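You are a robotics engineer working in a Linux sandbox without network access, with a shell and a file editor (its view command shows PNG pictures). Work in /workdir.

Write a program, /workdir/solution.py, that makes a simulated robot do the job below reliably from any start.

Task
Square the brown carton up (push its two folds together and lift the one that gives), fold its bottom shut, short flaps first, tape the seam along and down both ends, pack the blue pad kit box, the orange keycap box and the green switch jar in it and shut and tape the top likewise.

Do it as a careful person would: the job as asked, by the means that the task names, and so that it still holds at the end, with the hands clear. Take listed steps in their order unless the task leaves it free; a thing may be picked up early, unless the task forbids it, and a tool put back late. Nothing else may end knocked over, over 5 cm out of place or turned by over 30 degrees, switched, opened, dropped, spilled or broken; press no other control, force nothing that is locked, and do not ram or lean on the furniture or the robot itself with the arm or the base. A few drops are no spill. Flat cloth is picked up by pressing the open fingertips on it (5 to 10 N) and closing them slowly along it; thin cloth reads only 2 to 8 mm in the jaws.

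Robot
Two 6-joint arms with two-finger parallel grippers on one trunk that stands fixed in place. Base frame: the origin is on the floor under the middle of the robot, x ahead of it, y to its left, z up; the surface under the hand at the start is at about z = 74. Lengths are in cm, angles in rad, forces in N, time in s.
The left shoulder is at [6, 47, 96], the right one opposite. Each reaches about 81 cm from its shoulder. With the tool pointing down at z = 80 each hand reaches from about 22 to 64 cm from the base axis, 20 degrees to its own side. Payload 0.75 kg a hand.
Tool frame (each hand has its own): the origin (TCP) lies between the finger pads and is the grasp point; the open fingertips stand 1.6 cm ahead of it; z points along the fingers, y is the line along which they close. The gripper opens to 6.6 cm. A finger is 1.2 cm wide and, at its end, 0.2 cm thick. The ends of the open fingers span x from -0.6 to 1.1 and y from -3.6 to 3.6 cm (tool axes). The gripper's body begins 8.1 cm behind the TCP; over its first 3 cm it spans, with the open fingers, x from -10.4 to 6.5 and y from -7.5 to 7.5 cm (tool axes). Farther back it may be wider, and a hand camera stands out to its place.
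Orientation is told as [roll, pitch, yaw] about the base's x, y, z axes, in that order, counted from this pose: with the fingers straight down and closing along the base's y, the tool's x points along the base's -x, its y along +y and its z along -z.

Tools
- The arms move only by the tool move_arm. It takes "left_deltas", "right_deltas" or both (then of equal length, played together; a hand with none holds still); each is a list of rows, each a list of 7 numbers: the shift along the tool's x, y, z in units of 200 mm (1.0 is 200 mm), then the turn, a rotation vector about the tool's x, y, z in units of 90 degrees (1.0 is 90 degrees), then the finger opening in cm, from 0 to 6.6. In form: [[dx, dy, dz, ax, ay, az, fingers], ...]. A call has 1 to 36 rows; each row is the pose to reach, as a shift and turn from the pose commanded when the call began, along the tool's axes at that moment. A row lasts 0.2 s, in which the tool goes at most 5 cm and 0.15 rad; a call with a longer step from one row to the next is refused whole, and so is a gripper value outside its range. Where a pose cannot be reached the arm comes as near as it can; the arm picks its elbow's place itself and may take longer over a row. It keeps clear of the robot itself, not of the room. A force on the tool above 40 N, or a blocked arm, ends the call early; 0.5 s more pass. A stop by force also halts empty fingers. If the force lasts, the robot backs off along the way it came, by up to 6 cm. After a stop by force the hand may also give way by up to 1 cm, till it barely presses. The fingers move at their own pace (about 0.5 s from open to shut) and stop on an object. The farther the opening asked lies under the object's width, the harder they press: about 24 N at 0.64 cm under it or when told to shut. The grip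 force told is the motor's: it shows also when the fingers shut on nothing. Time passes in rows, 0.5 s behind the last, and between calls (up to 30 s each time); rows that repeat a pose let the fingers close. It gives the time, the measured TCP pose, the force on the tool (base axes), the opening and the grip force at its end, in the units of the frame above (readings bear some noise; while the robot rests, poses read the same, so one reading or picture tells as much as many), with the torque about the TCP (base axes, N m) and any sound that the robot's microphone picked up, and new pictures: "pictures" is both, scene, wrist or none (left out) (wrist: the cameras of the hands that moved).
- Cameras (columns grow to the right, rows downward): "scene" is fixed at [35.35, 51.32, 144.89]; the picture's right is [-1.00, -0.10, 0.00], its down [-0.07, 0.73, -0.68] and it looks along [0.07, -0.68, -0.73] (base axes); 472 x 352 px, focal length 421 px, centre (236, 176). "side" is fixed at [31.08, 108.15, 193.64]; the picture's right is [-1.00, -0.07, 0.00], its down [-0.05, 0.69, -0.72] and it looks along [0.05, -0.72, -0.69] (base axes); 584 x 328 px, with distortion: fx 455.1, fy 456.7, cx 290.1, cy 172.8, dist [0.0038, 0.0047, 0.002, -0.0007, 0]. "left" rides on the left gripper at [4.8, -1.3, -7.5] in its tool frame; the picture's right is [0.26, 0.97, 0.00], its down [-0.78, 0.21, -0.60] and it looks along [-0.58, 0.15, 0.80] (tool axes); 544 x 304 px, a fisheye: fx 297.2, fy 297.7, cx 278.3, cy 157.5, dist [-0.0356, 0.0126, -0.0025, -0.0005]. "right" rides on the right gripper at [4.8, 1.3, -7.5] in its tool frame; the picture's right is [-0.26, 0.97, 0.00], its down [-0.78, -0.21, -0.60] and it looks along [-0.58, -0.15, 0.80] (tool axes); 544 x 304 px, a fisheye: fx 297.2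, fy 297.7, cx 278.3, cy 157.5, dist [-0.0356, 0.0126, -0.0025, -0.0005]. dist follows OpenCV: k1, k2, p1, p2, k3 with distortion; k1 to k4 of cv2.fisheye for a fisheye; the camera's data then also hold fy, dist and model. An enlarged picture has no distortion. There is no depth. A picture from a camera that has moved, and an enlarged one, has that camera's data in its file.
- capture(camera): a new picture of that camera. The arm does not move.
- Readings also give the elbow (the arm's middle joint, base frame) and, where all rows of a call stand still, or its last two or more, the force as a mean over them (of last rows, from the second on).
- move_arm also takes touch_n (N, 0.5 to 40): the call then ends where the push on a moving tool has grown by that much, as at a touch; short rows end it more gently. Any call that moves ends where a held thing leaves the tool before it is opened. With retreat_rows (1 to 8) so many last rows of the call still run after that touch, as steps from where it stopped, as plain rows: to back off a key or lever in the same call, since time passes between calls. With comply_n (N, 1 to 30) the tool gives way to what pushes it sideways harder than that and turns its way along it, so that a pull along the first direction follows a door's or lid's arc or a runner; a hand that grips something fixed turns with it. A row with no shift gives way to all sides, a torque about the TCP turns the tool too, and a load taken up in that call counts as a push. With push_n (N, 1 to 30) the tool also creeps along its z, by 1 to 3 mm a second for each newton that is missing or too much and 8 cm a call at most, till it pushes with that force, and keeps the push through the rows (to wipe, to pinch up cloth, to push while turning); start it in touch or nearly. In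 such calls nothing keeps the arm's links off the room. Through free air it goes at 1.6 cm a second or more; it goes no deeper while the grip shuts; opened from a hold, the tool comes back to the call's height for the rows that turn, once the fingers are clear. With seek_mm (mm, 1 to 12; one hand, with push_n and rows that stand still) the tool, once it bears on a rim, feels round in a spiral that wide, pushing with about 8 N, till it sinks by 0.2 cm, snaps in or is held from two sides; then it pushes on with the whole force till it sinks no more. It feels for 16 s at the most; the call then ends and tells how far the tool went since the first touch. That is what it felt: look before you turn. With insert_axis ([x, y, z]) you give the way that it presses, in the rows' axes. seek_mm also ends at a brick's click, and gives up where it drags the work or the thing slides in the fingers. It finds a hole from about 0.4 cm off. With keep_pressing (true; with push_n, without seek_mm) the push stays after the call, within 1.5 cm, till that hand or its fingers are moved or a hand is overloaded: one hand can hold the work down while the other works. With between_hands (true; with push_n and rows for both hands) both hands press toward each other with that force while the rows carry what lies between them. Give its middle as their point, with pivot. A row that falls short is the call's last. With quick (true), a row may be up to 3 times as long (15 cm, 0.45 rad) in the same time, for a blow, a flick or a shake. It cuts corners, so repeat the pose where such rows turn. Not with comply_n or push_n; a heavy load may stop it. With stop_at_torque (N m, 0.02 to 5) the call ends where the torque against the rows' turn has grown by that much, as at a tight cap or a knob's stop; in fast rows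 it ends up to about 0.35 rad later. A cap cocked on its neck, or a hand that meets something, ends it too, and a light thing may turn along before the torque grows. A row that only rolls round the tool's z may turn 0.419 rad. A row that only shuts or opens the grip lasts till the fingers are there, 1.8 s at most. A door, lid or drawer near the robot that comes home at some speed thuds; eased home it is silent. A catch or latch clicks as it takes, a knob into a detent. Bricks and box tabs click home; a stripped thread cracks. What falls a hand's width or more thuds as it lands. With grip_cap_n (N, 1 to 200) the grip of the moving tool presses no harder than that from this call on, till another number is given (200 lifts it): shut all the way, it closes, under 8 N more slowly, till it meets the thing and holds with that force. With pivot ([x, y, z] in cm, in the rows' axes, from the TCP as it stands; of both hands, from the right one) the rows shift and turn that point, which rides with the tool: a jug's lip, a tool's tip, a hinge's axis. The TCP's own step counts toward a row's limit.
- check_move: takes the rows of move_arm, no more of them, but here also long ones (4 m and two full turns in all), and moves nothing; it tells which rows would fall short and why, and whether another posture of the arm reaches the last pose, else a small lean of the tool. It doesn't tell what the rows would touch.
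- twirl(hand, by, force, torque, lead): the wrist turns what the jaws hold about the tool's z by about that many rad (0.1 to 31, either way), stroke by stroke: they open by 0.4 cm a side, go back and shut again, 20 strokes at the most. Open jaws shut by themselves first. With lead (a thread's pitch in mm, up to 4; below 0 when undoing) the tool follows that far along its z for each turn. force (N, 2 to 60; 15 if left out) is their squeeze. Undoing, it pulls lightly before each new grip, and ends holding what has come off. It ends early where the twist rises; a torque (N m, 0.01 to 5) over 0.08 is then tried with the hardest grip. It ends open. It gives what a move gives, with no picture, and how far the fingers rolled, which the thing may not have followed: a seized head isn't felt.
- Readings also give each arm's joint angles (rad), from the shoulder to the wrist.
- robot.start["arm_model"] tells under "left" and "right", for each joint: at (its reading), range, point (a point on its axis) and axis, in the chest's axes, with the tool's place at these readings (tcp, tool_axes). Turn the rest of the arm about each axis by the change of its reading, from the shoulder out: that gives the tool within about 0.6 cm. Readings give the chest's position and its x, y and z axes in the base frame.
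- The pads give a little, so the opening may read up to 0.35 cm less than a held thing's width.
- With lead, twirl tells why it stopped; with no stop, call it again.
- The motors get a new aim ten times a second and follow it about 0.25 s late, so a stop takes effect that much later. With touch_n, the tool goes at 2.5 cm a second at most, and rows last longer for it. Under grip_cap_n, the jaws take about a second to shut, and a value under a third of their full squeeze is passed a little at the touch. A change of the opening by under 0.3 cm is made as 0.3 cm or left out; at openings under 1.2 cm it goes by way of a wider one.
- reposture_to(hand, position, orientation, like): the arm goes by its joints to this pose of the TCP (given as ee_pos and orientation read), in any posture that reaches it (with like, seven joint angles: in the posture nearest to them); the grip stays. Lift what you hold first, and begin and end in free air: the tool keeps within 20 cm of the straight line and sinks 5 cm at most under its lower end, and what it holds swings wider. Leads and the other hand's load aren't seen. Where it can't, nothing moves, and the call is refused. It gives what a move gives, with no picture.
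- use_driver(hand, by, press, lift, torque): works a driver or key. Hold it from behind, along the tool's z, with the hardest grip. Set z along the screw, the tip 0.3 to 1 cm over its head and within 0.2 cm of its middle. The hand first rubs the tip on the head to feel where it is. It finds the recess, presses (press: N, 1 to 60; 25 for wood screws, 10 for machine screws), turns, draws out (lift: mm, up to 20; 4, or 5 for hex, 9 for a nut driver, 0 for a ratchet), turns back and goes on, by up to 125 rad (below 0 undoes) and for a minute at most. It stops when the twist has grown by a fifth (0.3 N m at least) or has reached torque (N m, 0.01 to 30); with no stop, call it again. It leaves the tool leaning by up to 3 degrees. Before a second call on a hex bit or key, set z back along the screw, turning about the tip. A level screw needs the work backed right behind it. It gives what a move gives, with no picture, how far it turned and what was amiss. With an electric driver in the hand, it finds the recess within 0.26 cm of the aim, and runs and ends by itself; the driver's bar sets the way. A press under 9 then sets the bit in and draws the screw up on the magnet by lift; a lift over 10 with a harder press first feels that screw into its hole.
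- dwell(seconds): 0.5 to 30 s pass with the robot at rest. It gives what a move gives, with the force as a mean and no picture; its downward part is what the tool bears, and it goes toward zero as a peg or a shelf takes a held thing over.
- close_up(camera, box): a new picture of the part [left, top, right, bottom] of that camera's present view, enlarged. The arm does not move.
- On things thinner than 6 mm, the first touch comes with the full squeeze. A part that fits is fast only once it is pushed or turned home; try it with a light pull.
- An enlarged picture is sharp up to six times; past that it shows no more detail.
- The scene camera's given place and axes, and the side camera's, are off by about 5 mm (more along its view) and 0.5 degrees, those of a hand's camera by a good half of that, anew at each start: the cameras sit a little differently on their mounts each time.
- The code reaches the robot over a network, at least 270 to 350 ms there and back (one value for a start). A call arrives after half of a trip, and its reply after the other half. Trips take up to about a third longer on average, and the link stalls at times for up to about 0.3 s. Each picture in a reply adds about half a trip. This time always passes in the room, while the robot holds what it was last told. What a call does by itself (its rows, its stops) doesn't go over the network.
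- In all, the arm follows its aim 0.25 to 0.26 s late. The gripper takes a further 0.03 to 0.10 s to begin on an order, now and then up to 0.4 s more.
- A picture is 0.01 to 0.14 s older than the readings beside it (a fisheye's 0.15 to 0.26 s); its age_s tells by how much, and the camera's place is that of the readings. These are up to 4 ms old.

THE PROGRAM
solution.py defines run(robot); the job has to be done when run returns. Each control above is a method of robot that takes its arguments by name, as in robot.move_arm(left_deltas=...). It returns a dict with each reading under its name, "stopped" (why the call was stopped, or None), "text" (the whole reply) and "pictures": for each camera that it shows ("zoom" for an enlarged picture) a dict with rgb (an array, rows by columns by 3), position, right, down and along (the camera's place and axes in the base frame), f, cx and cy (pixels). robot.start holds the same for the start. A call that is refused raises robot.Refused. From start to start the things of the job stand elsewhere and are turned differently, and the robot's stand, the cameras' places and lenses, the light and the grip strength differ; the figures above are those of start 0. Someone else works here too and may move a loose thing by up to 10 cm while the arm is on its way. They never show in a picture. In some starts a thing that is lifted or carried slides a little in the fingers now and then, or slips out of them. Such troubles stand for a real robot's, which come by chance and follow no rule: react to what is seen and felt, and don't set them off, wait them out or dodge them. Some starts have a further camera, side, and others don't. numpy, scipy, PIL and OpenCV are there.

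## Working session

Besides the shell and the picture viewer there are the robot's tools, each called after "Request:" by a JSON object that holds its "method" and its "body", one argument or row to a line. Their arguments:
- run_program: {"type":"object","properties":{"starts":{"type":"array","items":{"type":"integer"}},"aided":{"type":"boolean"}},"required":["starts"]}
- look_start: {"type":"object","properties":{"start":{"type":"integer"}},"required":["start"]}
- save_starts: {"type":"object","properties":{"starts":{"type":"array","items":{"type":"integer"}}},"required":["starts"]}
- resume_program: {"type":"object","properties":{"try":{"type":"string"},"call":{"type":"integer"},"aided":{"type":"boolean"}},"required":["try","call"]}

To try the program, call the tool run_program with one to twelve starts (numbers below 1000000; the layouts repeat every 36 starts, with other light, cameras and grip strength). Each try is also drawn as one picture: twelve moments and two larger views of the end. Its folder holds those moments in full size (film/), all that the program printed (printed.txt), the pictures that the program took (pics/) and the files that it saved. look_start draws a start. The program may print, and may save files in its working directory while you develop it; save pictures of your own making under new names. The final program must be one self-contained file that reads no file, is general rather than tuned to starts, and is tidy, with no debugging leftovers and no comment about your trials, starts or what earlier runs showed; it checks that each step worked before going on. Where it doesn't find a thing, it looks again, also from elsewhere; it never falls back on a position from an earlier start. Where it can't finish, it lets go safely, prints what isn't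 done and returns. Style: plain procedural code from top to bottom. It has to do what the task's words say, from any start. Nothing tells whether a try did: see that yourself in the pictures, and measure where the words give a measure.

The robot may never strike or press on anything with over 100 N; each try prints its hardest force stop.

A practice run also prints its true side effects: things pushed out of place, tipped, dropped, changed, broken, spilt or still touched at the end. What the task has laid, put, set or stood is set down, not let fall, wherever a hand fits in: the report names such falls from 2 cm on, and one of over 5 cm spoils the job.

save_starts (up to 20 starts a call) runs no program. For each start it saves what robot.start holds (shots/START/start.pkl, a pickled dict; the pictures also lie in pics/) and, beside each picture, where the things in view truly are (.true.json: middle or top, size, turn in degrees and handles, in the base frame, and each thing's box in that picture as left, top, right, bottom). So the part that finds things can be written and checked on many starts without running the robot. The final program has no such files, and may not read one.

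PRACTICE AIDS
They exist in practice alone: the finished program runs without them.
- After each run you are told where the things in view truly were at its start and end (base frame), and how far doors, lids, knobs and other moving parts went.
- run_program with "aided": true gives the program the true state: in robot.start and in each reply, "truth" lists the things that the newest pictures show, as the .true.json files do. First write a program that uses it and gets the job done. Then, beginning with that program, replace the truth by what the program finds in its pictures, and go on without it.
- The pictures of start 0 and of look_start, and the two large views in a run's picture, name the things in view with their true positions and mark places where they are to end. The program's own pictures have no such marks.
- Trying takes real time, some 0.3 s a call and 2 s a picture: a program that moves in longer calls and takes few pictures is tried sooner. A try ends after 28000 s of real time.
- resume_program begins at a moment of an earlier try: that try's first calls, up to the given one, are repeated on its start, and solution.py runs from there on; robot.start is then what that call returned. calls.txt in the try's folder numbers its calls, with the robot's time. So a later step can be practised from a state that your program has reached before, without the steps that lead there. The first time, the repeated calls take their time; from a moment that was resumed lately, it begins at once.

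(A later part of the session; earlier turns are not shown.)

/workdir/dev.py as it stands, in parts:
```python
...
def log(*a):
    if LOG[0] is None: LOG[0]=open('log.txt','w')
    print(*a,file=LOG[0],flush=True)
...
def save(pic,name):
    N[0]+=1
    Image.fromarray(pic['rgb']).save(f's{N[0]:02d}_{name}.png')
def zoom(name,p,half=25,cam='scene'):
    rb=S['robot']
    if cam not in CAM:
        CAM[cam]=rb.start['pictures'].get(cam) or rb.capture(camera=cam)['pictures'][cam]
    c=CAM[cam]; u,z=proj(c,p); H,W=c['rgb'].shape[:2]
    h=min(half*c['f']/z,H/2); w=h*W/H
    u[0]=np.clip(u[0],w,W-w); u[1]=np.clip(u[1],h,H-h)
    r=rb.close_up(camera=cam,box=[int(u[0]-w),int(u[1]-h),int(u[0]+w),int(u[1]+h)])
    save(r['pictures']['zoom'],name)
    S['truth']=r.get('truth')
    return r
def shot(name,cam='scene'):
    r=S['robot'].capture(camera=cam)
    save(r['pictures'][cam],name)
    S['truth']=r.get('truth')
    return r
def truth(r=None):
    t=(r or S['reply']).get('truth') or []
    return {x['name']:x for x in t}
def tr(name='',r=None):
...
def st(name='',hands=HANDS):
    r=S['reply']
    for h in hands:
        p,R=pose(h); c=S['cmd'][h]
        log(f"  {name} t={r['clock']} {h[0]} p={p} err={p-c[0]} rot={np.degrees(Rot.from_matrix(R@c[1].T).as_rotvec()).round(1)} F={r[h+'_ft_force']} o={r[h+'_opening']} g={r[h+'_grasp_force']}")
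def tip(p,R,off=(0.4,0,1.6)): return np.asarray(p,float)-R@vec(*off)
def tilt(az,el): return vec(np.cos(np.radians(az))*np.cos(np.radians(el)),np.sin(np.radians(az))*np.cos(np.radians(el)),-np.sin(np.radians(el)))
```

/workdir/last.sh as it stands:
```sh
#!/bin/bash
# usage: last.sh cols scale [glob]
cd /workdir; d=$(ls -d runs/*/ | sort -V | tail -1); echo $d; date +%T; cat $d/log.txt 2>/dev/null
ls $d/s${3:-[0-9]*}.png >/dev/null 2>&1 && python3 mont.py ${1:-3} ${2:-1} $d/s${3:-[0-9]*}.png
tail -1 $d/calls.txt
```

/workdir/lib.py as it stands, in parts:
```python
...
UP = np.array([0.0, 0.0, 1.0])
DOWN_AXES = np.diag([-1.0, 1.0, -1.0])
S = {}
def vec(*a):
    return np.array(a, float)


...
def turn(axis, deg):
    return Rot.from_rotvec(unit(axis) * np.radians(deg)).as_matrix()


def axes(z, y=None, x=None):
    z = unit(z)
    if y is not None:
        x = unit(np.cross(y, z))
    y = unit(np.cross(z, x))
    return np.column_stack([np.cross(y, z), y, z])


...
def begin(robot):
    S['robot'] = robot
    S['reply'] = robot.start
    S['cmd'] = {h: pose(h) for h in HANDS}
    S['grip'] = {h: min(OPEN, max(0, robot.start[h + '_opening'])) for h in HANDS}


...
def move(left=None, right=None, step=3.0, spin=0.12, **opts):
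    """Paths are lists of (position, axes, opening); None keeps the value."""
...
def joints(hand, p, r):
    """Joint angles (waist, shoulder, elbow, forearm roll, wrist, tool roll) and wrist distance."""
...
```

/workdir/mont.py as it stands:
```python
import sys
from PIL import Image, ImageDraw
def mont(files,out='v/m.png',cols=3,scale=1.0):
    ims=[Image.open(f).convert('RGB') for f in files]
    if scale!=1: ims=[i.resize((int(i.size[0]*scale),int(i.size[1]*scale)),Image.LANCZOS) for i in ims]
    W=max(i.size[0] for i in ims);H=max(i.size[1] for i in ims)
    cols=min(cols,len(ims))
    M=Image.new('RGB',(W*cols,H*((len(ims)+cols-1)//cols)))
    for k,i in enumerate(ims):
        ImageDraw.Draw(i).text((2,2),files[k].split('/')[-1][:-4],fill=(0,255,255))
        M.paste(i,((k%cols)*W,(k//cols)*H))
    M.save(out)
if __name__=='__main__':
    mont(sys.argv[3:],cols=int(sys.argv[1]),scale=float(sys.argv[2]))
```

```bash
cd /workdir && ./last.sh 3 0.8
```

```text
runs/008_start32/
16:59:02
  above t=2.7 l p=[37.68  9.03 85.94] err=[-0.02 -0.32  0.58] rot=[-0.3 -0.6 -0.5] F=[0.6, -1.6, 3.3] o=0.0 g=22.2
  above t=2.7 r p=[ 37.7  -31.8   85.58] err=[ 0.    0.42 -0.  ] rot=[ 0.4  0.5 -0. ] F=[6.0, 2.9, -0.9] o=0.0 g=23.3
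  down t=4.2 l p=[37.69  9.02 75.33] err=[-0.01 -0.33  0.47] rot=[-0.2 -0.2 -0.2] F=[-1.9, 1.1, 4.7] o=0.0 g=21.7
  down t=4.2 r p=[ 37.99 -31.67  75.78] err=[0.29 0.55 0.6 ] rot=[ 1.1 -0.5  0.1] F=[2.1, 0.4, 2.4] o=0.0 g=23.6
  in t=6.7 l p=[38.67  7.82 75.04] err=[0.97 1.47 0.08] rot=[ 0.6 -0.1  1. ] F=[-8.9, 19.0, 10.7] o=0.0 g=21.4
  in t=6.7 r p=[ 37.86 -30.52  75.52] err=[ 0.16 -1.8   0.04] rot=[-0.1  0.6 -1.3] F=[-8.4, -16.7, 5.2] o=0.0 g=23.9
in: C[37.9, -3.9, 74.2] y-91.0 t0 baB=0 baT=0 baW=178 frT=0 leB=0 leT=0 leW=2 riB=-0 riT=-0 riW=2 gun[39.3, -42.0, 76.9] y-10.0 t0 h[[29.8, -42.1, 76.9]]
  th8 t=8.6 l p=[38.96  7.66 75.05] err=[1.26 1.51 0.09] rot=[ 0.6 -0.2  1.3] F=[-8.2, 17.6, 8.4] o=0.0 g=21.7
  th8 t=8.6 r p=[ 37.53 -30.65  76.27] err=[-0.17 -1.87 -0.9 ] rot=[-0.6  1.7 -1.4] F=[-1.5, -12.8, -6.4] o=0.0 g=23.8
8: C[38.0, -4.1, 74.4] y-92.0 t1 baB=0 baT=0 baW=178 frT=0 leB=0 leT=0 leW=2 riB=-0 riT=-0 riW=2 gun[39.3, -42.0, 76.9] y-10.0 t0 h[[29.8, -42.1, 76.9]]
  th14 t=9.9 l p=[38.98  7.65 75.05] err=[1.28 1.5  0.09] rot=[ 0.6 -0.2  1.2] F=[-7.8, 16.2, 8.7] o=0.0 g=21.9
  th14 t=9.9 r p=[ 37.6  -30.56  77.8 ] err=[-0.1  -2.08 -0.91] rot=[-0.7  1.6 -1.6] F=[-0.8, -12.9, -5.7] o=0.0 g=23.2
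th14: C[38.0, -4.1, 74.9] y-92.0 t3 baB=0 baT=0 baW=178 frT=0 leB=0 leT=0 leW=2 riB=-0 riT=-0 riW=2 gun[39.3, -42.0, 76.9] y-10.0 t0 h[[29.8, -42.1, 76.9]]
  th20 t=11.8 l p=[39.01  7.63 75.05] err=[1.31 0.98 0.09] rot=[ 0.4 -0.4  1.1] F=[4.4, 6.8, 4.3] o=0.0 g=21.7
  th20 t=11.8 r p=[ 37.6  -30.4   79.33] err=[-0.1  -1.88 -0.88] rot=[-0.7  1.5 -1.5] F=[-1.2, -11.9, -4.5] o=0.0 g=23.0
20: C[38.1, -4.0, 75.3] y-92.0 t6 baB=0 baT=0 baW=178 frT=0 leB=0 leT=0 leW=2 riB=-0 riT=-0 riW=2 gun[39.3, -42.0, 76.9] y-10.0 t0 h[[29.8, -42.1, 76.9]]
  th35 t=13.8 l p=[39.02  7.67 75.05] err=[1.32 0.72 0.09] rot=[ 0.2 -0.3  1.3] F=[3.6, 4.3, 4.6] o=0.0 g=22.2
  th35 t=13.8 r p=[ 38.04 -29.73  82.86] err=[ 0.34 -2.72 -0.83] rot=[-1.2  1.2 -2. ] F=[-2.4, -15.8, -2.5] o=0.0 g=23.3
35: C[38.2, -3.9, 76.4] y-91.0 t12 baB=0 baT=0 baW=178 frT=0 leB=0 leT=0 leW=2 riB=-0 riT=-0 riW=2 gun[39.3, -42.0, 76.9] y-10.0 t0 h[[29.8, -42.1, 76.9]]
  th50 t=15.8 l p=[39.2   8.25 75.03] err=[1.5  1.1  0.07] rot=[ 0.2 -0.3  1.5] F=[4.9, 6.6, 5.1] o=0.0 g=21.4
  th50 t=15.8 r p=[ 38.72 -28.34  85.83] err=[ 1.02 -3.78 -0.75] rot=[-2.   1.  -2.9] F=[-1.3, -20.7, -1.0] o=0.0 g=23.2
th50: C[38.5, -3.1, 77.3] y-91.0 t16 baB=0 baT=0 baW=178 frB=0 frT=0 leB=0 leT=0 leW=2 riB=-0 riT=-0 riW=2 
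  th70 t=18.7 l p=[40.64  9.45 76.08] err=[0. 0. 0.] rot=[0. 0. 0.] F=[-1.8, 1.4, 4.7] o=0.0 g=21.7
  th70 t=18.7 r p=[ 40.71 -26.9   88.92] err=[0. 0. 0.] rot=[0. 0. 0.] F=[0.9, 0.0, 1.6] o=0.0 g=23.6
70: C[40.4, -2.0, 79.2] y-90.0 t19 baB=0 baT=0 baW=178 frB=0 frT=0 leB=0 leT=0 leW=2 riB=-0 riT=-0 riW=2 
  th90 t=21.9 l p=[41.46 10.01 76.29] err=[0. 0. 0.] rot=[0. 0. 0.] F=[-0.2, 1.9, 7.0] o=0.0 g=22.0
  th90 t=21.9 r p=[ 41.98 -26.21  89.54] err=[0. 0. 0.] rot=[0. 0. 0.] F=[2.4, 0.3, 0.8] o=0.0 g=23.8
th90: C[41.4, -1.4, 79.5] y-90.0 t19 baB=0 baT=0 baW=178 frB=-0 frT=0 leB=0 leT=0 leW=2 riB=-0 riT=-0 riW=2 
  th110 t=28.5 l p=[40.91  9.03 76.59] err=[3.21 1.6  1.86] rot=[-1.1 -2.2  3.4] F=[-3.2, 15.3, 22.7] o=0.0 g=21.8
  th110 t=28.5 r p=[ 38.77 -11.96  88.75] err=[ 1.07 -2.17 -0.43] rot=[-1.8 -0.1 -1.9] F=[-6.6, -15.5, 0.6] o=0.0 g=23.5
th110: C[39.2, -6.1, 75.7] y-96.0 t8 baB=0 baT=0 baW=58 frB=0 frT=0 leB=1 leT=0 leW=122 riB=-0 riT=-0 riW=122 
rel: C[39.1, -4.6, 74.2] y-95.0 t0 baB=0 baT=0 baW=92 frB=0 frT=0 leB=1 leT=-0 leW=88 riB=-0 riT=-0 riW=88 
rel: C[39.1, -4.5, 74.2] y-95.0 t0 baB=0 baT=0 baW=118 frB=0 leB=1 leT=-0 leW=62 riB=-0 riT=-0 riW=62 gun[39.3, -42.0, 76.9] y-10.0 t0 h[[29.8, -42.1, 76.9]]
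dwell: C[39.1, -4.5, 74.2] y-95.0 t0 baB=0 baT=0 baW=118 frB=0 leB=1 leT=-0 leW=62 riB=-0 riT=-0 riW=62 gun[39.3, -42.0, 76.9] y-10.0 t0 h[[29.8, -42.1, 76.9]]
21 46.8 s dwell
```

View /workdir/v/m.png

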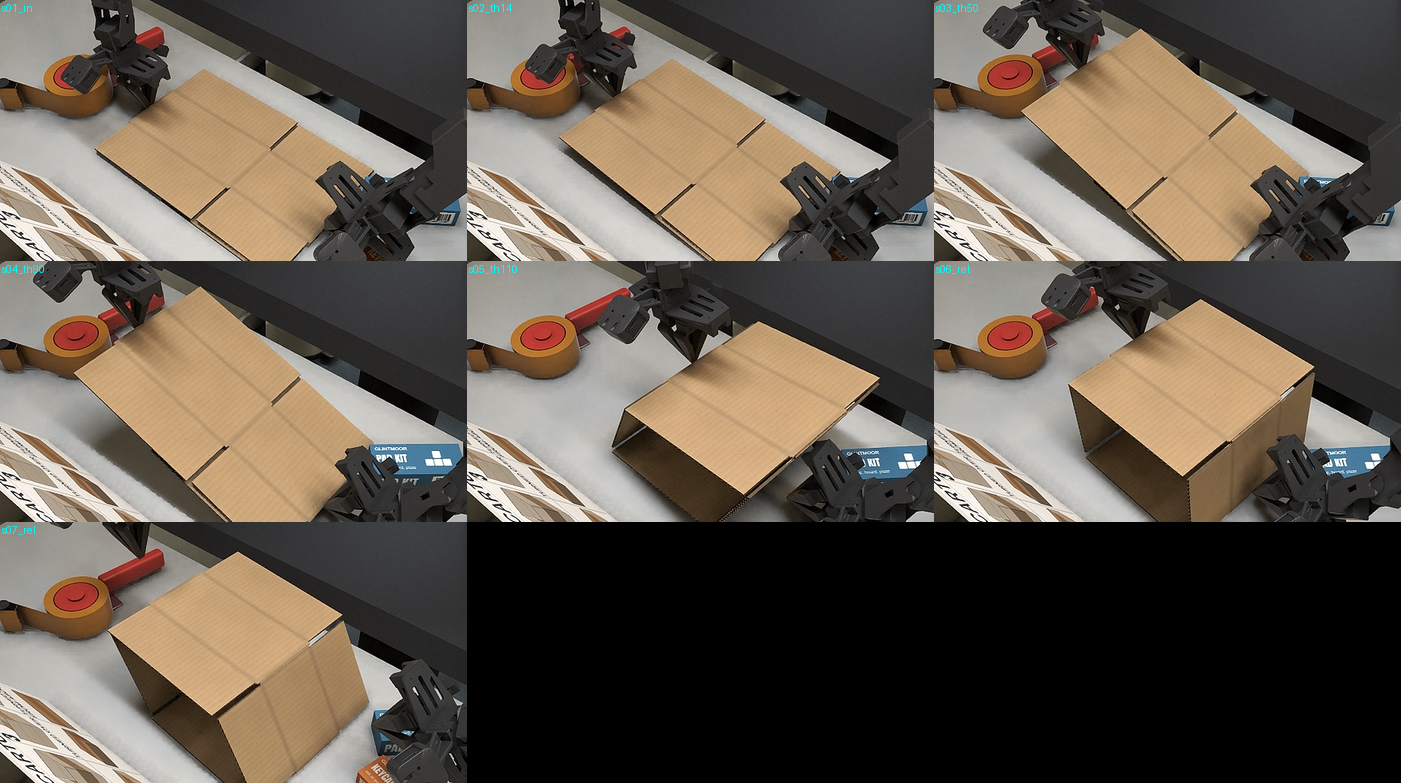

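```bash
cd /workdir
cat > solution.py <<'E'
import sys; sys.path.insert(0,'/workdir')
from dev import *
def run(robot):
    begin(robot)
    out=[]
    G=truth()['red tape gun']; log(G)
    move(right=(vec(22,-25,112),None),left=(vec(25,35,105),None))
    for cam in ('scene','side'):
        r=zoom(cam,G['centre'],14,cam); out.append(r['pictures']['zoom'])
        r=zoom(cam,vec(*G['centre'])+vec(11,-2,0),7,cam); out.append(r['pictures']['zoom'])
    pickle.dump((G,out),open('o.pkl','wb'))
    c=vec(*G['centre'])
    move(right=(c+vec(-8,0,12),DOWN_AXES)); shot('w','right')
    move(right=(c+vec(0,14,8),turn(UP,-80)@DOWN_AXES)); shot('w','right')
E
```

```text
(no output)
```

Request:
{"method": "run_program", "body": {
  "starts": [17],
  "aided": true
}}

```text
start 17: the program ran to its end; ended at 12 s after 9 calls; force stops 0; side effects: none; picture: runs/009_start17/film.png
truly, at the start (base frame, cm): brown carton middle [42.3, -9.0, 74.2], turned -90.0 degrees; blue pad kit box middle [33.9, 12.7, 75.9], turned 105.0 degrees; brown carton inside top [37.8, -9.0, 81.8], turned -90.0 degrees; orange keycap box middle [46.3, 13.1, 75.3], turned 72.0 degrees; green switch jar middle [55.3, 14.0, 76.2], turned -90.0 degrees; brown carton back bottom flap middle [33.4, -24.0, 75.1], turned to 0.0 degrees (shut 90.0, open 0.0); brown carton back wall middle [42.3, -24.0, 75.1], turned to 178.0 degrees (shut 90.0, open 0.0); brown carton front bottom flap middle [33.4, -9.0, 74.2], turned to 0.0 degrees (shut 90.0, open 0.0); brown carton left bottom flap middle [33.8, -5.5, 74.8], turned to 0.0 degrees (shut 90.0, open 0.0); brown carton back top flap middle [51.2, -24.0, 75.1], turned to 0.0 degrees (shut 90.0, open 0.0); brown carton left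 wall middle [42.3, -5.5, 74.8], turned to 2.0 degrees (shut 90.0, open 0.0); brown carton front top flap middle [51.2, -9.0, 74.2], turned to 0.0 degrees (shut 90.0, open 0.0); brown carton left top flap middle [50.8, -5.5, 74.8], turned to 0.0 degrees (shut 90.0, open 0.0); green plug middle [43.4, 43.5, 74.5], turned -90.0 degrees; red tape gun middle [44.3, -47.0, 76.9], turned -10.0 degrees; green cable middle [33.8, 48.5, 74.3]
truly, at the end (base frame, cm): brown carton middle [42.3, -9.0, 74.2], turned -90.0 degrees; blue pad kit box middle [33.9, 12.7, 75.9], turned 105.0 degrees; brown carton inside top [37.8, -9.0, 81.8], turned -90.0 degrees; orange keycap box middle [46.3, 13.1, 75.3], turned 72.0 degrees; green switch jar middle [55.3, 14.0, 76.2], turned -90.0 degrees; brown carton back wall middle [42.3, -24.0, 75.1], turned to 178.0 degrees (shut 90.0, open 0.0); brown carton back top flap middle [51.2, -24.0, 75.1], turned to 0.0 degrees (shut 90.0, open 0.0); red tape gun middle [44.3, -47.0, 76.9], turned -10.0 degrees; brown carton back bottom flap middle [33.4, -24.0, 75.1], turned to 0.0 degrees (shut 90.0, open 0.0); brown carton front top flap middle [51.2, -9.0, 74.2], turned to 0.0 degrees (shut 90.0, open 0.0); brown carton front bottom flap middle [33.4, -9.0, 74.2], turned to 0.0 degrees (shut 90.0, open 0.0); brown carton left wall middle [42.3, -5.5, 74.8], turned to 2.0 degrees (shut 90.0, open 0.0); brown carton left top flap middle [50.8, -5.5, 74.8], turned to 0.0 degrees (shut 90.0, open 0.0); brown carton left bottom flap middle [33.8, -5.5, 74.8], turned to 0.0 degrees (shut 90.0, open 0.0); leaflet middle [73.3, -15.0, 87.3], turned -90.0 degrees; green cable middle [33.8, 48.5, 74.3]
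truly, parts that move: brown carton back bottom flap turns from 90 (shut) to 0 (open) degrees: 0 at the start, 0 to 0 on the way, 0 at the end; brown carton back wall turns from 90 (shut) to 0 (open) degrees: 178 at the start, 178 to 178 on the way, 178 at the end; brown carton front bottom flap turns from 90 (shut) to 0 (open) degrees: 0 at the start, 0 to 0 on the way, 0 at the end; brown carton left bottom flap turns from 90 (shut) to 0 (open) degrees: 0 at the start, 0 to 0 on the way, 0 at the end; brown carton back top flap turns from 90 (shut) to 0 (open) degrees: 0 at the start, 0 to 0 on the way, 0 at the end; brown carton left wall turns from 90 (shut) to 0 (open) degrees: 2 at the start, 2 to 2 on the way, 2 at the end; brown carton front top flap turns from 90 (shut) to 0 (open) degrees: 0 at the start, 0 to 0 on the way, 0 at the end; brown carton left top flap turns from 90 (shut) to 0 (open) degrees: 0 at the start, 0 to 0 on the way, 0 at the end
```

```bash
cd /workdir && cat > rect.py <<'E'
import pickle,sys,glob,numpy as np,cv2
from dev import *
d=sorted(glob.glob('runs/*/'))[-1]
G,out=pickle.load(open(d+'o.pkl','rb'))
R=turn(UP,G['yaw']); k=18
for i,z in ((0,79.2),(2,79.2),(0,74.2)):
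    c=out[i]
    u,v=np.meshgrid(np.arange(-16,16.4,1/k),np.arange(9,-9,-1/k))
    P=np.stack([u,v,0*u],-1)@R.T+vec(G['centre'][0],G['centre'][1],z)-c['position']
    w=P@c['along']
    im=cv2.remap(c['rgb'],(c['cx']+c['f']*(P@c['right'])/w).astype('f4'),(c['cy']+c['f']*(P@c['down'])/w).astype('f4'),cv2.INTER_LINEAR)
    for a in range(-15,16,5): im[::3,(a+16)*k]=(0,255,255)
    for a in range(-5,6,5): im[(9-a)*k,::3]=(0,255,255)
    Image.fromarray(im).save(d+f's1{i}_r{z}.png')
E
python3 rect.py; ./last.sh 3 1.1
```

```text
runs/009_start17/
17:26:27
{'name': 'red tape gun', 'centre': [44.3, -47.0, 76.9], 'size': [30.7, 12.5, 5.8], 'yaw': -10.0, 'tilt': 0, 'foot_top_z': [74.0, 79.8], 'handles': [[34.8, -47.1, 76.9]]}
9 12.0 s capture
```

View /workdir/v/m.png

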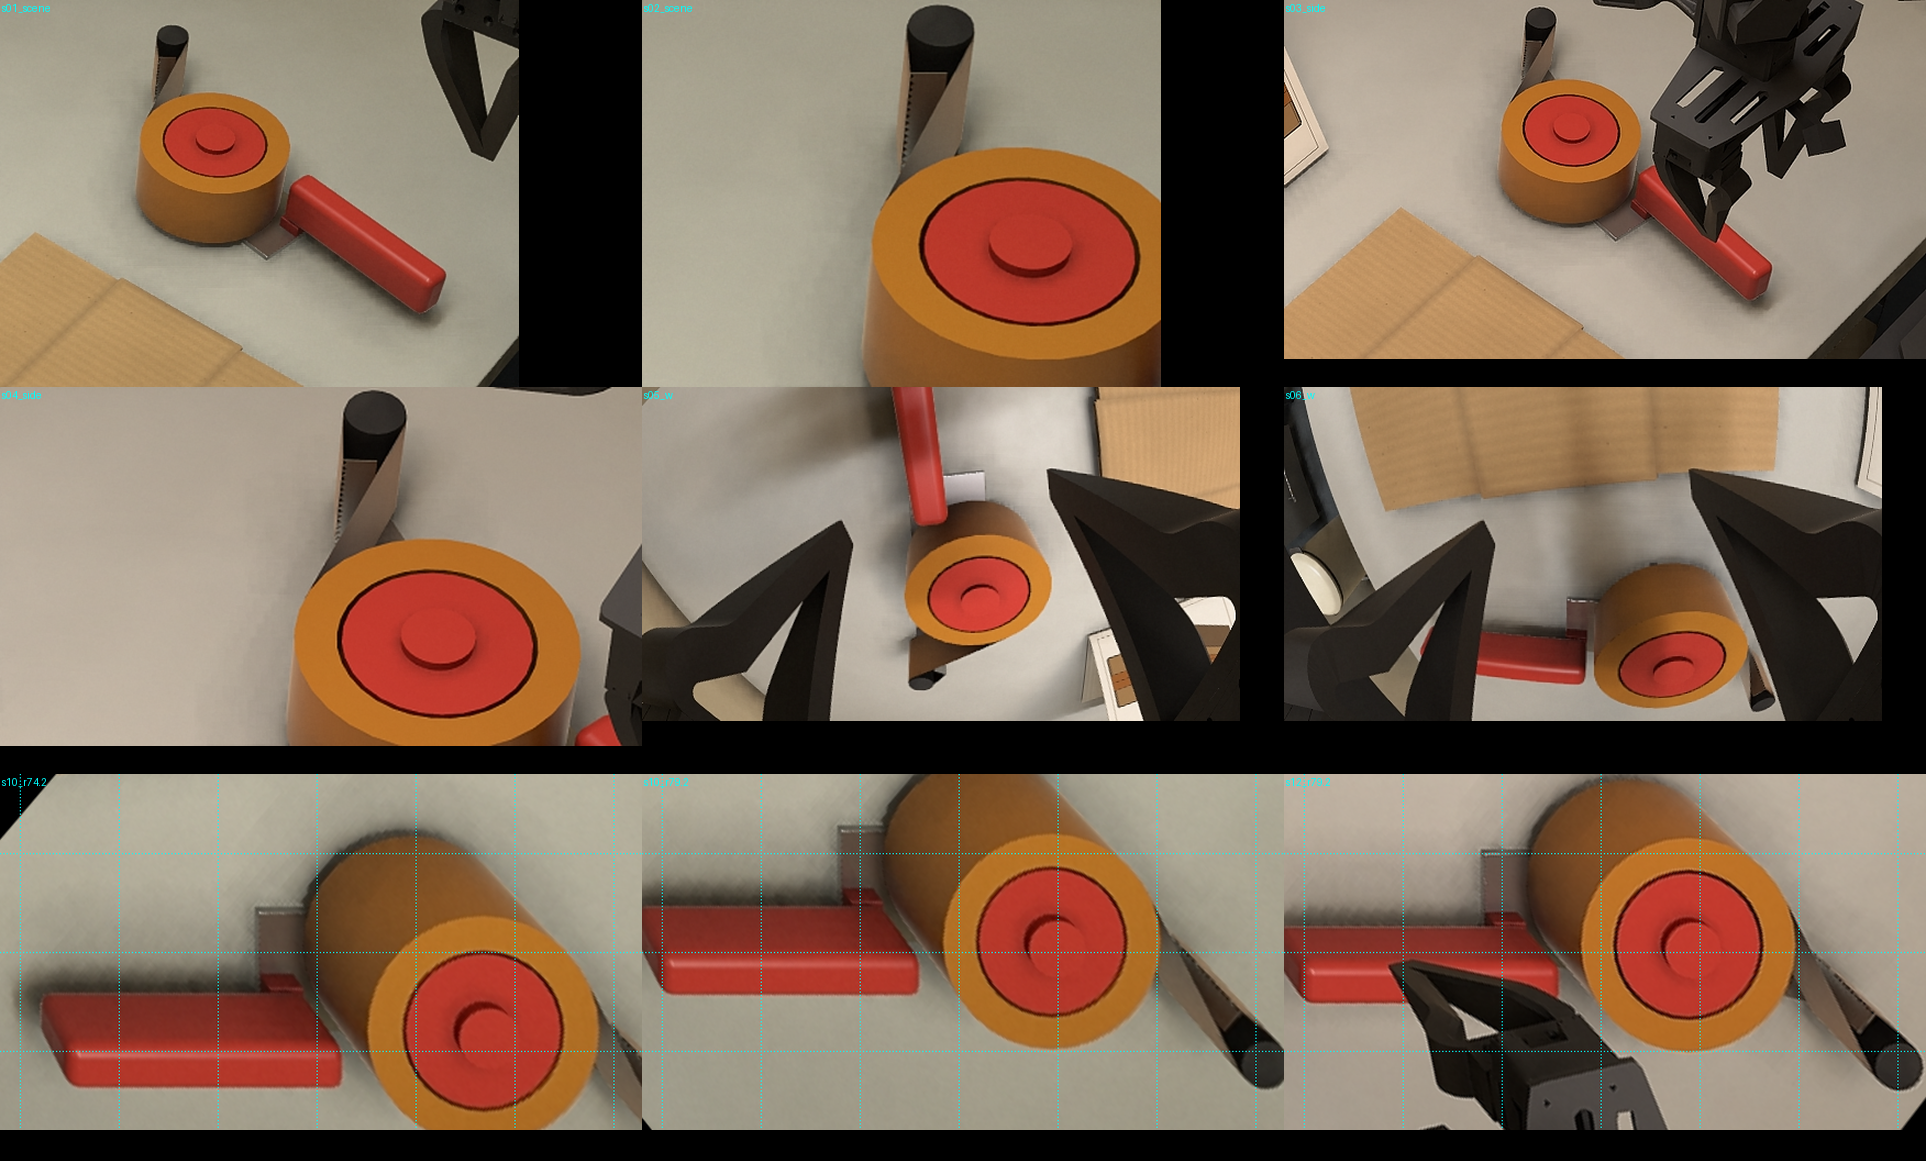

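```bash
cd /workdir
cat > solution.py <<'E'
import sys; sys.path.insert(0,'/workdir')
from dev import *
ROLLER=vec(14.1,-5,0)
def gun_axes(s,lean):
    R=np.column_stack([-UP,-s,np.cross(UP,s)])
    return turn(R[:,2],lean)@R
def run(robot):
    begin(robot)
    G=truth()['red tape gun']
    RG=turn(UP,G['yaw']); c=vec(*G['centre'])
    Rg=axes(tilt(0,60),y=(0,1,0)); pg=vec(-5.3,-1.75,0)
    def hand(roller,R): return roller+R@(pg-ROLLER), R@Rg
    p,R=hand(c+RG@ROLLER,RG)
    RL=axes(tilt(-60,55),x=(0,0,-1))
    move(right=(p+8*UP,R,5),left=(tip((40,-8,82),RL),RL,3))
    move(right=(p-0.5*UP,R,5),left=(tip((40,-8,74.4),RL),RL,3),step=1.5); st('at')
    move(right=(None,None,0)); st('grip',['right'])
    tr('grip',zoom('grip',p,12))
    move(right=(p+12*UP,R),step=1.5); st('lift',['right'])
    tr('lift',zoom('lift',p+10*UP,18))
    s=vec(-1,0,0); RN=gun_axes(s,0)
    log(joints('right',*hand(vec(50,-22,80),RN)))
    move(right=hand(vec(50,-22,80),RN)); st('nose',['right'])
    tr('nose',zoom('nose',(48,-22,88),20)); log('exp',vec(50,-22,80)-RN@ROLLER,vec(50,-22,80)+RN@(vec(-9.35,-1.75,0)-ROLLER)); shot('w','right')
    for z in (77,76,75.5):
        move(right=hand(vec(50,-22,z),RN),step=1); st(z,['right']); tr(z)
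    zoom('press',(48,-22,78),8)
    for x in (47,43,37):
        move(right=hand(vec(x,-22,75.5),RN),step=1); st(x,['right']); tr(x)
        zoom(x,(45,-22,78),10)
    move(right=hand(vec(36,-22,81),RN),step=1); st('up',['right']); tr('up')
    zoom('up',(42,-22,78),10)
E
```

```text
(no output)
```

Request:
{"method": "run_program", "body": {
  "starts": [17],
  "aided": true
}}

```text
start 17: the program ran to its end; ended at 29 s after 21 calls; force stops 0; side effects: carton left is still touched; tape gun is still touched; picture: runs/010_start17/film.png
truly, at the start (base frame, cm): brown carton middle [42.3, -9.0, 74.2], turned -90.0 degrees; blue pad kit box middle [33.9, 12.7, 75.9], turned 105.0 degrees; brown carton inside top [37.8, -9.0, 81.8], turned -90.0 degrees; orange keycap box middle [46.3, 13.1, 75.3], turned 72.0 degrees; green switch jar middle [55.3, 14.0, 76.2], turned -90.0 degrees; brown carton back bottom flap middle [33.4, -24.0, 75.1], turned to 0.0 degrees (shut 90.0, open 0.0); brown carton back wall middle [42.3, -24.0, 75.1], turned to 178.0 degrees (shut 90.0, open 0.0); brown carton front bottom flap middle [33.4, -9.0, 74.2], turned to 0.0 degrees (shut 90.0, open 0.0); brown carton left bottom flap middle [33.8, -5.5, 74.8], turned to 0.0 degrees (shut 90.0, open 0.0); brown carton back top flap middle [51.2, -24.0, 75.1], turned to 0.0 degrees (shut 90.0, open 0.0); brown carton left wall middle [42.3, -5.5, 74.8], turned to 2.0 degrees (shut 90.0, open 0.0); brown carton front top flap middle [51.2, -9.0, 74.2], turned to 0.0 degrees (shut 90.0, open 0.0); brown carton left top flap middle [50.8, -5.5, 74.8], turned to 0.0 degrees (shut 90.0, open 0.0); green plug middle [43.4, 43.5, 74.5], turned -90.0 degrees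; red tape gun middle [44.3, -47.0, 76.9], turned -10.0 degrees; green cable middle [33.8, 48.5, 74.3]
truly, at the end (base frame, cm): brown carton middle [42.5, -9.3, 74.2], turned -90.0 degrees; blue pad kit box middle [33.9, 12.7, 75.9], turned 105.0 degrees; brown carton inside top [38.0, -9.3, 81.8], turned -90.0 degrees; orange keycap box middle [46.3, 13.1, 75.3], turned 72.0 degrees; green switch jar middle [55.3, 14.0, 76.2], turned -90.0 degrees; brown carton left wall middle [42.5, -5.8, 74.8], turned to 2.0 degrees (shut 90.0, open 0.0); brown carton left bottom flap middle [34.0, -5.8, 74.8], turned to 0.0 degrees (shut 90.0, open 0.0); brown carton front bottom flap middle [33.6, -9.3, 74.2], turned to 0.0 degrees (shut 90.0, open 0.0); red tape gun middle [41.4, -22.1, 94.4], turned 96.0 degrees; brown carton left top flap middle [50.9, -5.8, 74.8], turned to 0.0 degrees (shut 90.0, open 0.0); brown carton front top flap middle [51.3, -9.3, 74.2], turned to 0.0 degrees (shut 90.0, open 0.0); brown carton back wall middle [42.5, -24.3, 75.1], turned to 178.0 degrees (shut 90.0, open 0.0); brown carton back bottom flap middle [33.6, -24.3, 75.1], turned to 0.0 degrees (shut 90.0, open 0.0); brown carton back top flap middle [51.3, -24.3, 75.1], turned to 0.5 degrees (shut 90.0, open 0.0); leaflet middle [73.3, -15.0, 87.3], turned -90.0 degrees
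truly, parts that move: brown carton back bottom flap turns from 90 (shut) to 0 (open) degrees: 0 at the start, 0 to 0 on the way, 0 at the end; brown carton back wall turns from 90 (shut) to 0 (open) degrees: 178 at the start, 178 to 178 on the way, 178 at the end; brown carton front bottom flap turns from 90 (shut) to 0 (open) degrees: 0 at the start, 0 to 0 on the way, 0 at the end; brown carton left bottom flap turns from 90 (shut) to 0 (open) degrees: 0 at the start, 0 to 0 on the way, 0 at the end; brown carton back top flap turns from 90 (shut) to 0 (open) degrees: 0 at the start, 0 to 0.5 on the way, 0.5 at the end; brown carton left wall turns from 90 (shut) to 0 (open) degrees: 2 at the start, 2 to 2 on the way, 2 at the end; brown carton front top flap turns from 90 (shut) to 0 (open) degrees: 0 at the start, 0 to 0 on the way, 0 at the end; brown carton left top flap turns from 90 (shut) to 0 (open) degrees: 0 at the start, 0 to 0 on the way, 0 at the end
```

```bash
cd /workdir && ./last.sh 3 1 | sed -E 's/(ba|fr|le|ri)[BTW]=-?[0-9]+ //g'
```

```text
runs/010_start17/
17:43:40
  at t=5.1 l p=[40.11 -7.3  76.44] err=[0.41 0.19 0.5 ] rot=[ 0.3 -0.1  0.5] F=[-5.8, 9.6, 6.1] o=2.99 g=0.0
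  at t=5.1 r p=[ 39.25 -47.25  76.77] err=[0.47 0.55 0.37] rot=[ 1.  -0.4  0. ] F=[1.0, 0.5, 3.6] o=4.99 g=0.1
  grip t=6.3 r p=[ 39.18 -47.22  76.68] err=[0.4  0.58 0.28] rot=[ 0.7 -0.3  0.3] F=[-2.1, 1.1, 3.0] o=2.2 g=33.0
grip: C[42.4, -9.2, 74.2] y-90.0 t0 gun[44.2, -47.2, 76.9] y-10.0 t0 h[[34.7, -47.2, 76.9]]
  lift t=9.6 r p=[ 37.66 -47.51  87.69] err=[-1.12  0.29 -1.21] rot=[ 0.5  2.3 -0. ] F=[-0.4, -0.5, -10.4] o=2.18 g=33.1
lift: C[42.4, -9.2, 74.2] y-90.0 t0 gun[43.1, -47.2, 87.0] y-12.0 t11 h[[33.7, -47.1, 88.8]]
(array([0.16, 0.5 , 1.41, 1.11, 1.27, 1.34]), np.float64(49.71013072016167))
  nose t=14.4 r p=[ 52.83 -22.44  98.53] err=[-0.42 -0.44 -0.87] rot=[-0.9  0.9  0.4] F=[-12.4, -2.3, -5.0] o=2.18 g=33.6
nose: C[42.4, -9.2, 74.2] y-90.0 t0 gun[55.2, -22.3, 94.0] y92.0 t100 h[[53.5, -23.9, 103.2]]
exp [ 55.  -22.   94.1] [ 53.25 -22.   103.45]
  77 t=17.0 r p=[ 53.13 -22.34  96.16] err=[-0.12 -0.34 -0.24] rot=[-0.5  0.5  0. ] F=[2.3, 0.9, 1.0] o=2.18 g=32.9
77: C[42.4, -9.3, 74.2] y-90.0 t0 gun[55.5, -22.2, 91.6] y88.0 t101 h[[53.7, -23.9, 100.8]]
  76 t=18.0 r p=[ 53.15 -22.33  95.34] err=[-0.1  -0.33 -0.06] rot=[-0.4  0.5 -0.1] F=[1.8, -1.0, -0.1] o=2.18 g=32.9
76: C[42.4, -9.3, 74.2] y-90.0 t0 gun[55.6, -22.2, 90.8] y88.0 t101 h[[53.8, -23.9, 100.0]]
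  75.5 t=19.0 r p=[ 53.24 -22.24  95.17] err=[-0.01 -0.24  0.27] rot=[-0.   0.3 -0.2] F=[2.7, -0.7, 1.0] o=2.18 g=33.1
75.5: C[42.4, -9.3, 74.2] y-90.0 t0 gun[55.7, -22.1, 90.6] y87.0 t101 h[[53.9, -23.9, 99.8]]
  47 t=21.1 r p=[ 50.71 -22.19  95.16] err=[ 0.46 -0.19  0.26] rot=[ 0.9  0.7 -0.7] F=[10.5, 0.2, 1.8] o=2.18 g=32.5
47: C[42.4, -9.3, 74.2] y-90.0 t0 gun[53.2, -22.0, 90.6] y88.0 t102 h[[51.4, -23.8, 99.8]]
  43 t=23.2 r p=[ 46.68 -22.18  95.21] err=[ 0.43 -0.18  0.31] rot=[ 1.   0.7 -0.7] F=[9.0, 0.9, 2.6] o=2.18 g=33.0
43: C[42.4, -9.3, 74.2] y-90.0 t0 gun[49.2, -22.0, 90.6] y88.0 t102 h[[47.4, -23.8, 99.8]]
  37 t=25.8 r p=[ 40.75 -22.24  95.3 ] err=[ 0.5  -0.24  0.4 ] rot=[ 1.1  0.4 -0.7] F=[8.5, 0.9, 3.0] o=2.18 g=33.2
37: C[42.4, -9.3, 74.2] y-90.0 t0 gun[43.3, -22.0, 90.6] y87.0 t102 h[[41.5, -23.8, 99.8]]
  up t=28.5 r p=[ 39.02 -22.31  98.99] err=[-0.23 -0.31 -1.41] rot=[-0.5  1.9 -0.1] F=[-1.0, -0.5, -10.2] o=2.18 g=33.4
up: C[42.5, -9.3, 74.2] y-90.0 t0 gun[41.4, -22.1, 94.3] y96.0 t100 h[[39.8, -23.7, 103.6]]
21 28.8 s close_up
```

View /workdir/v/m.png

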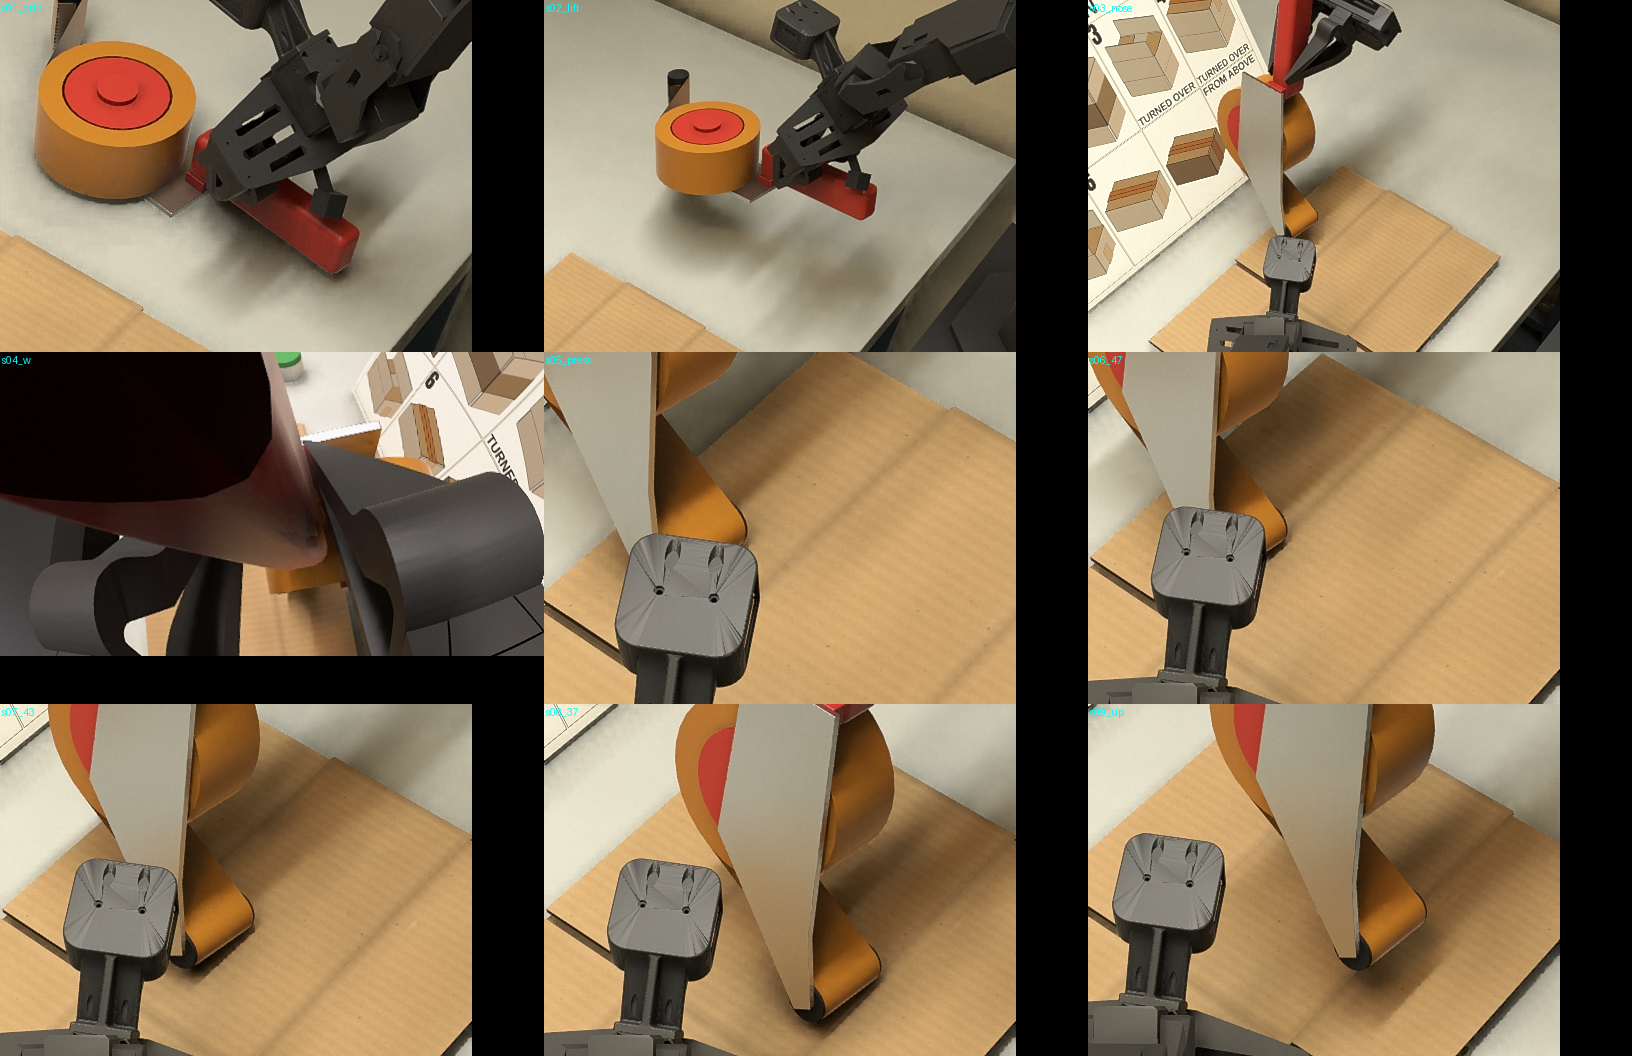

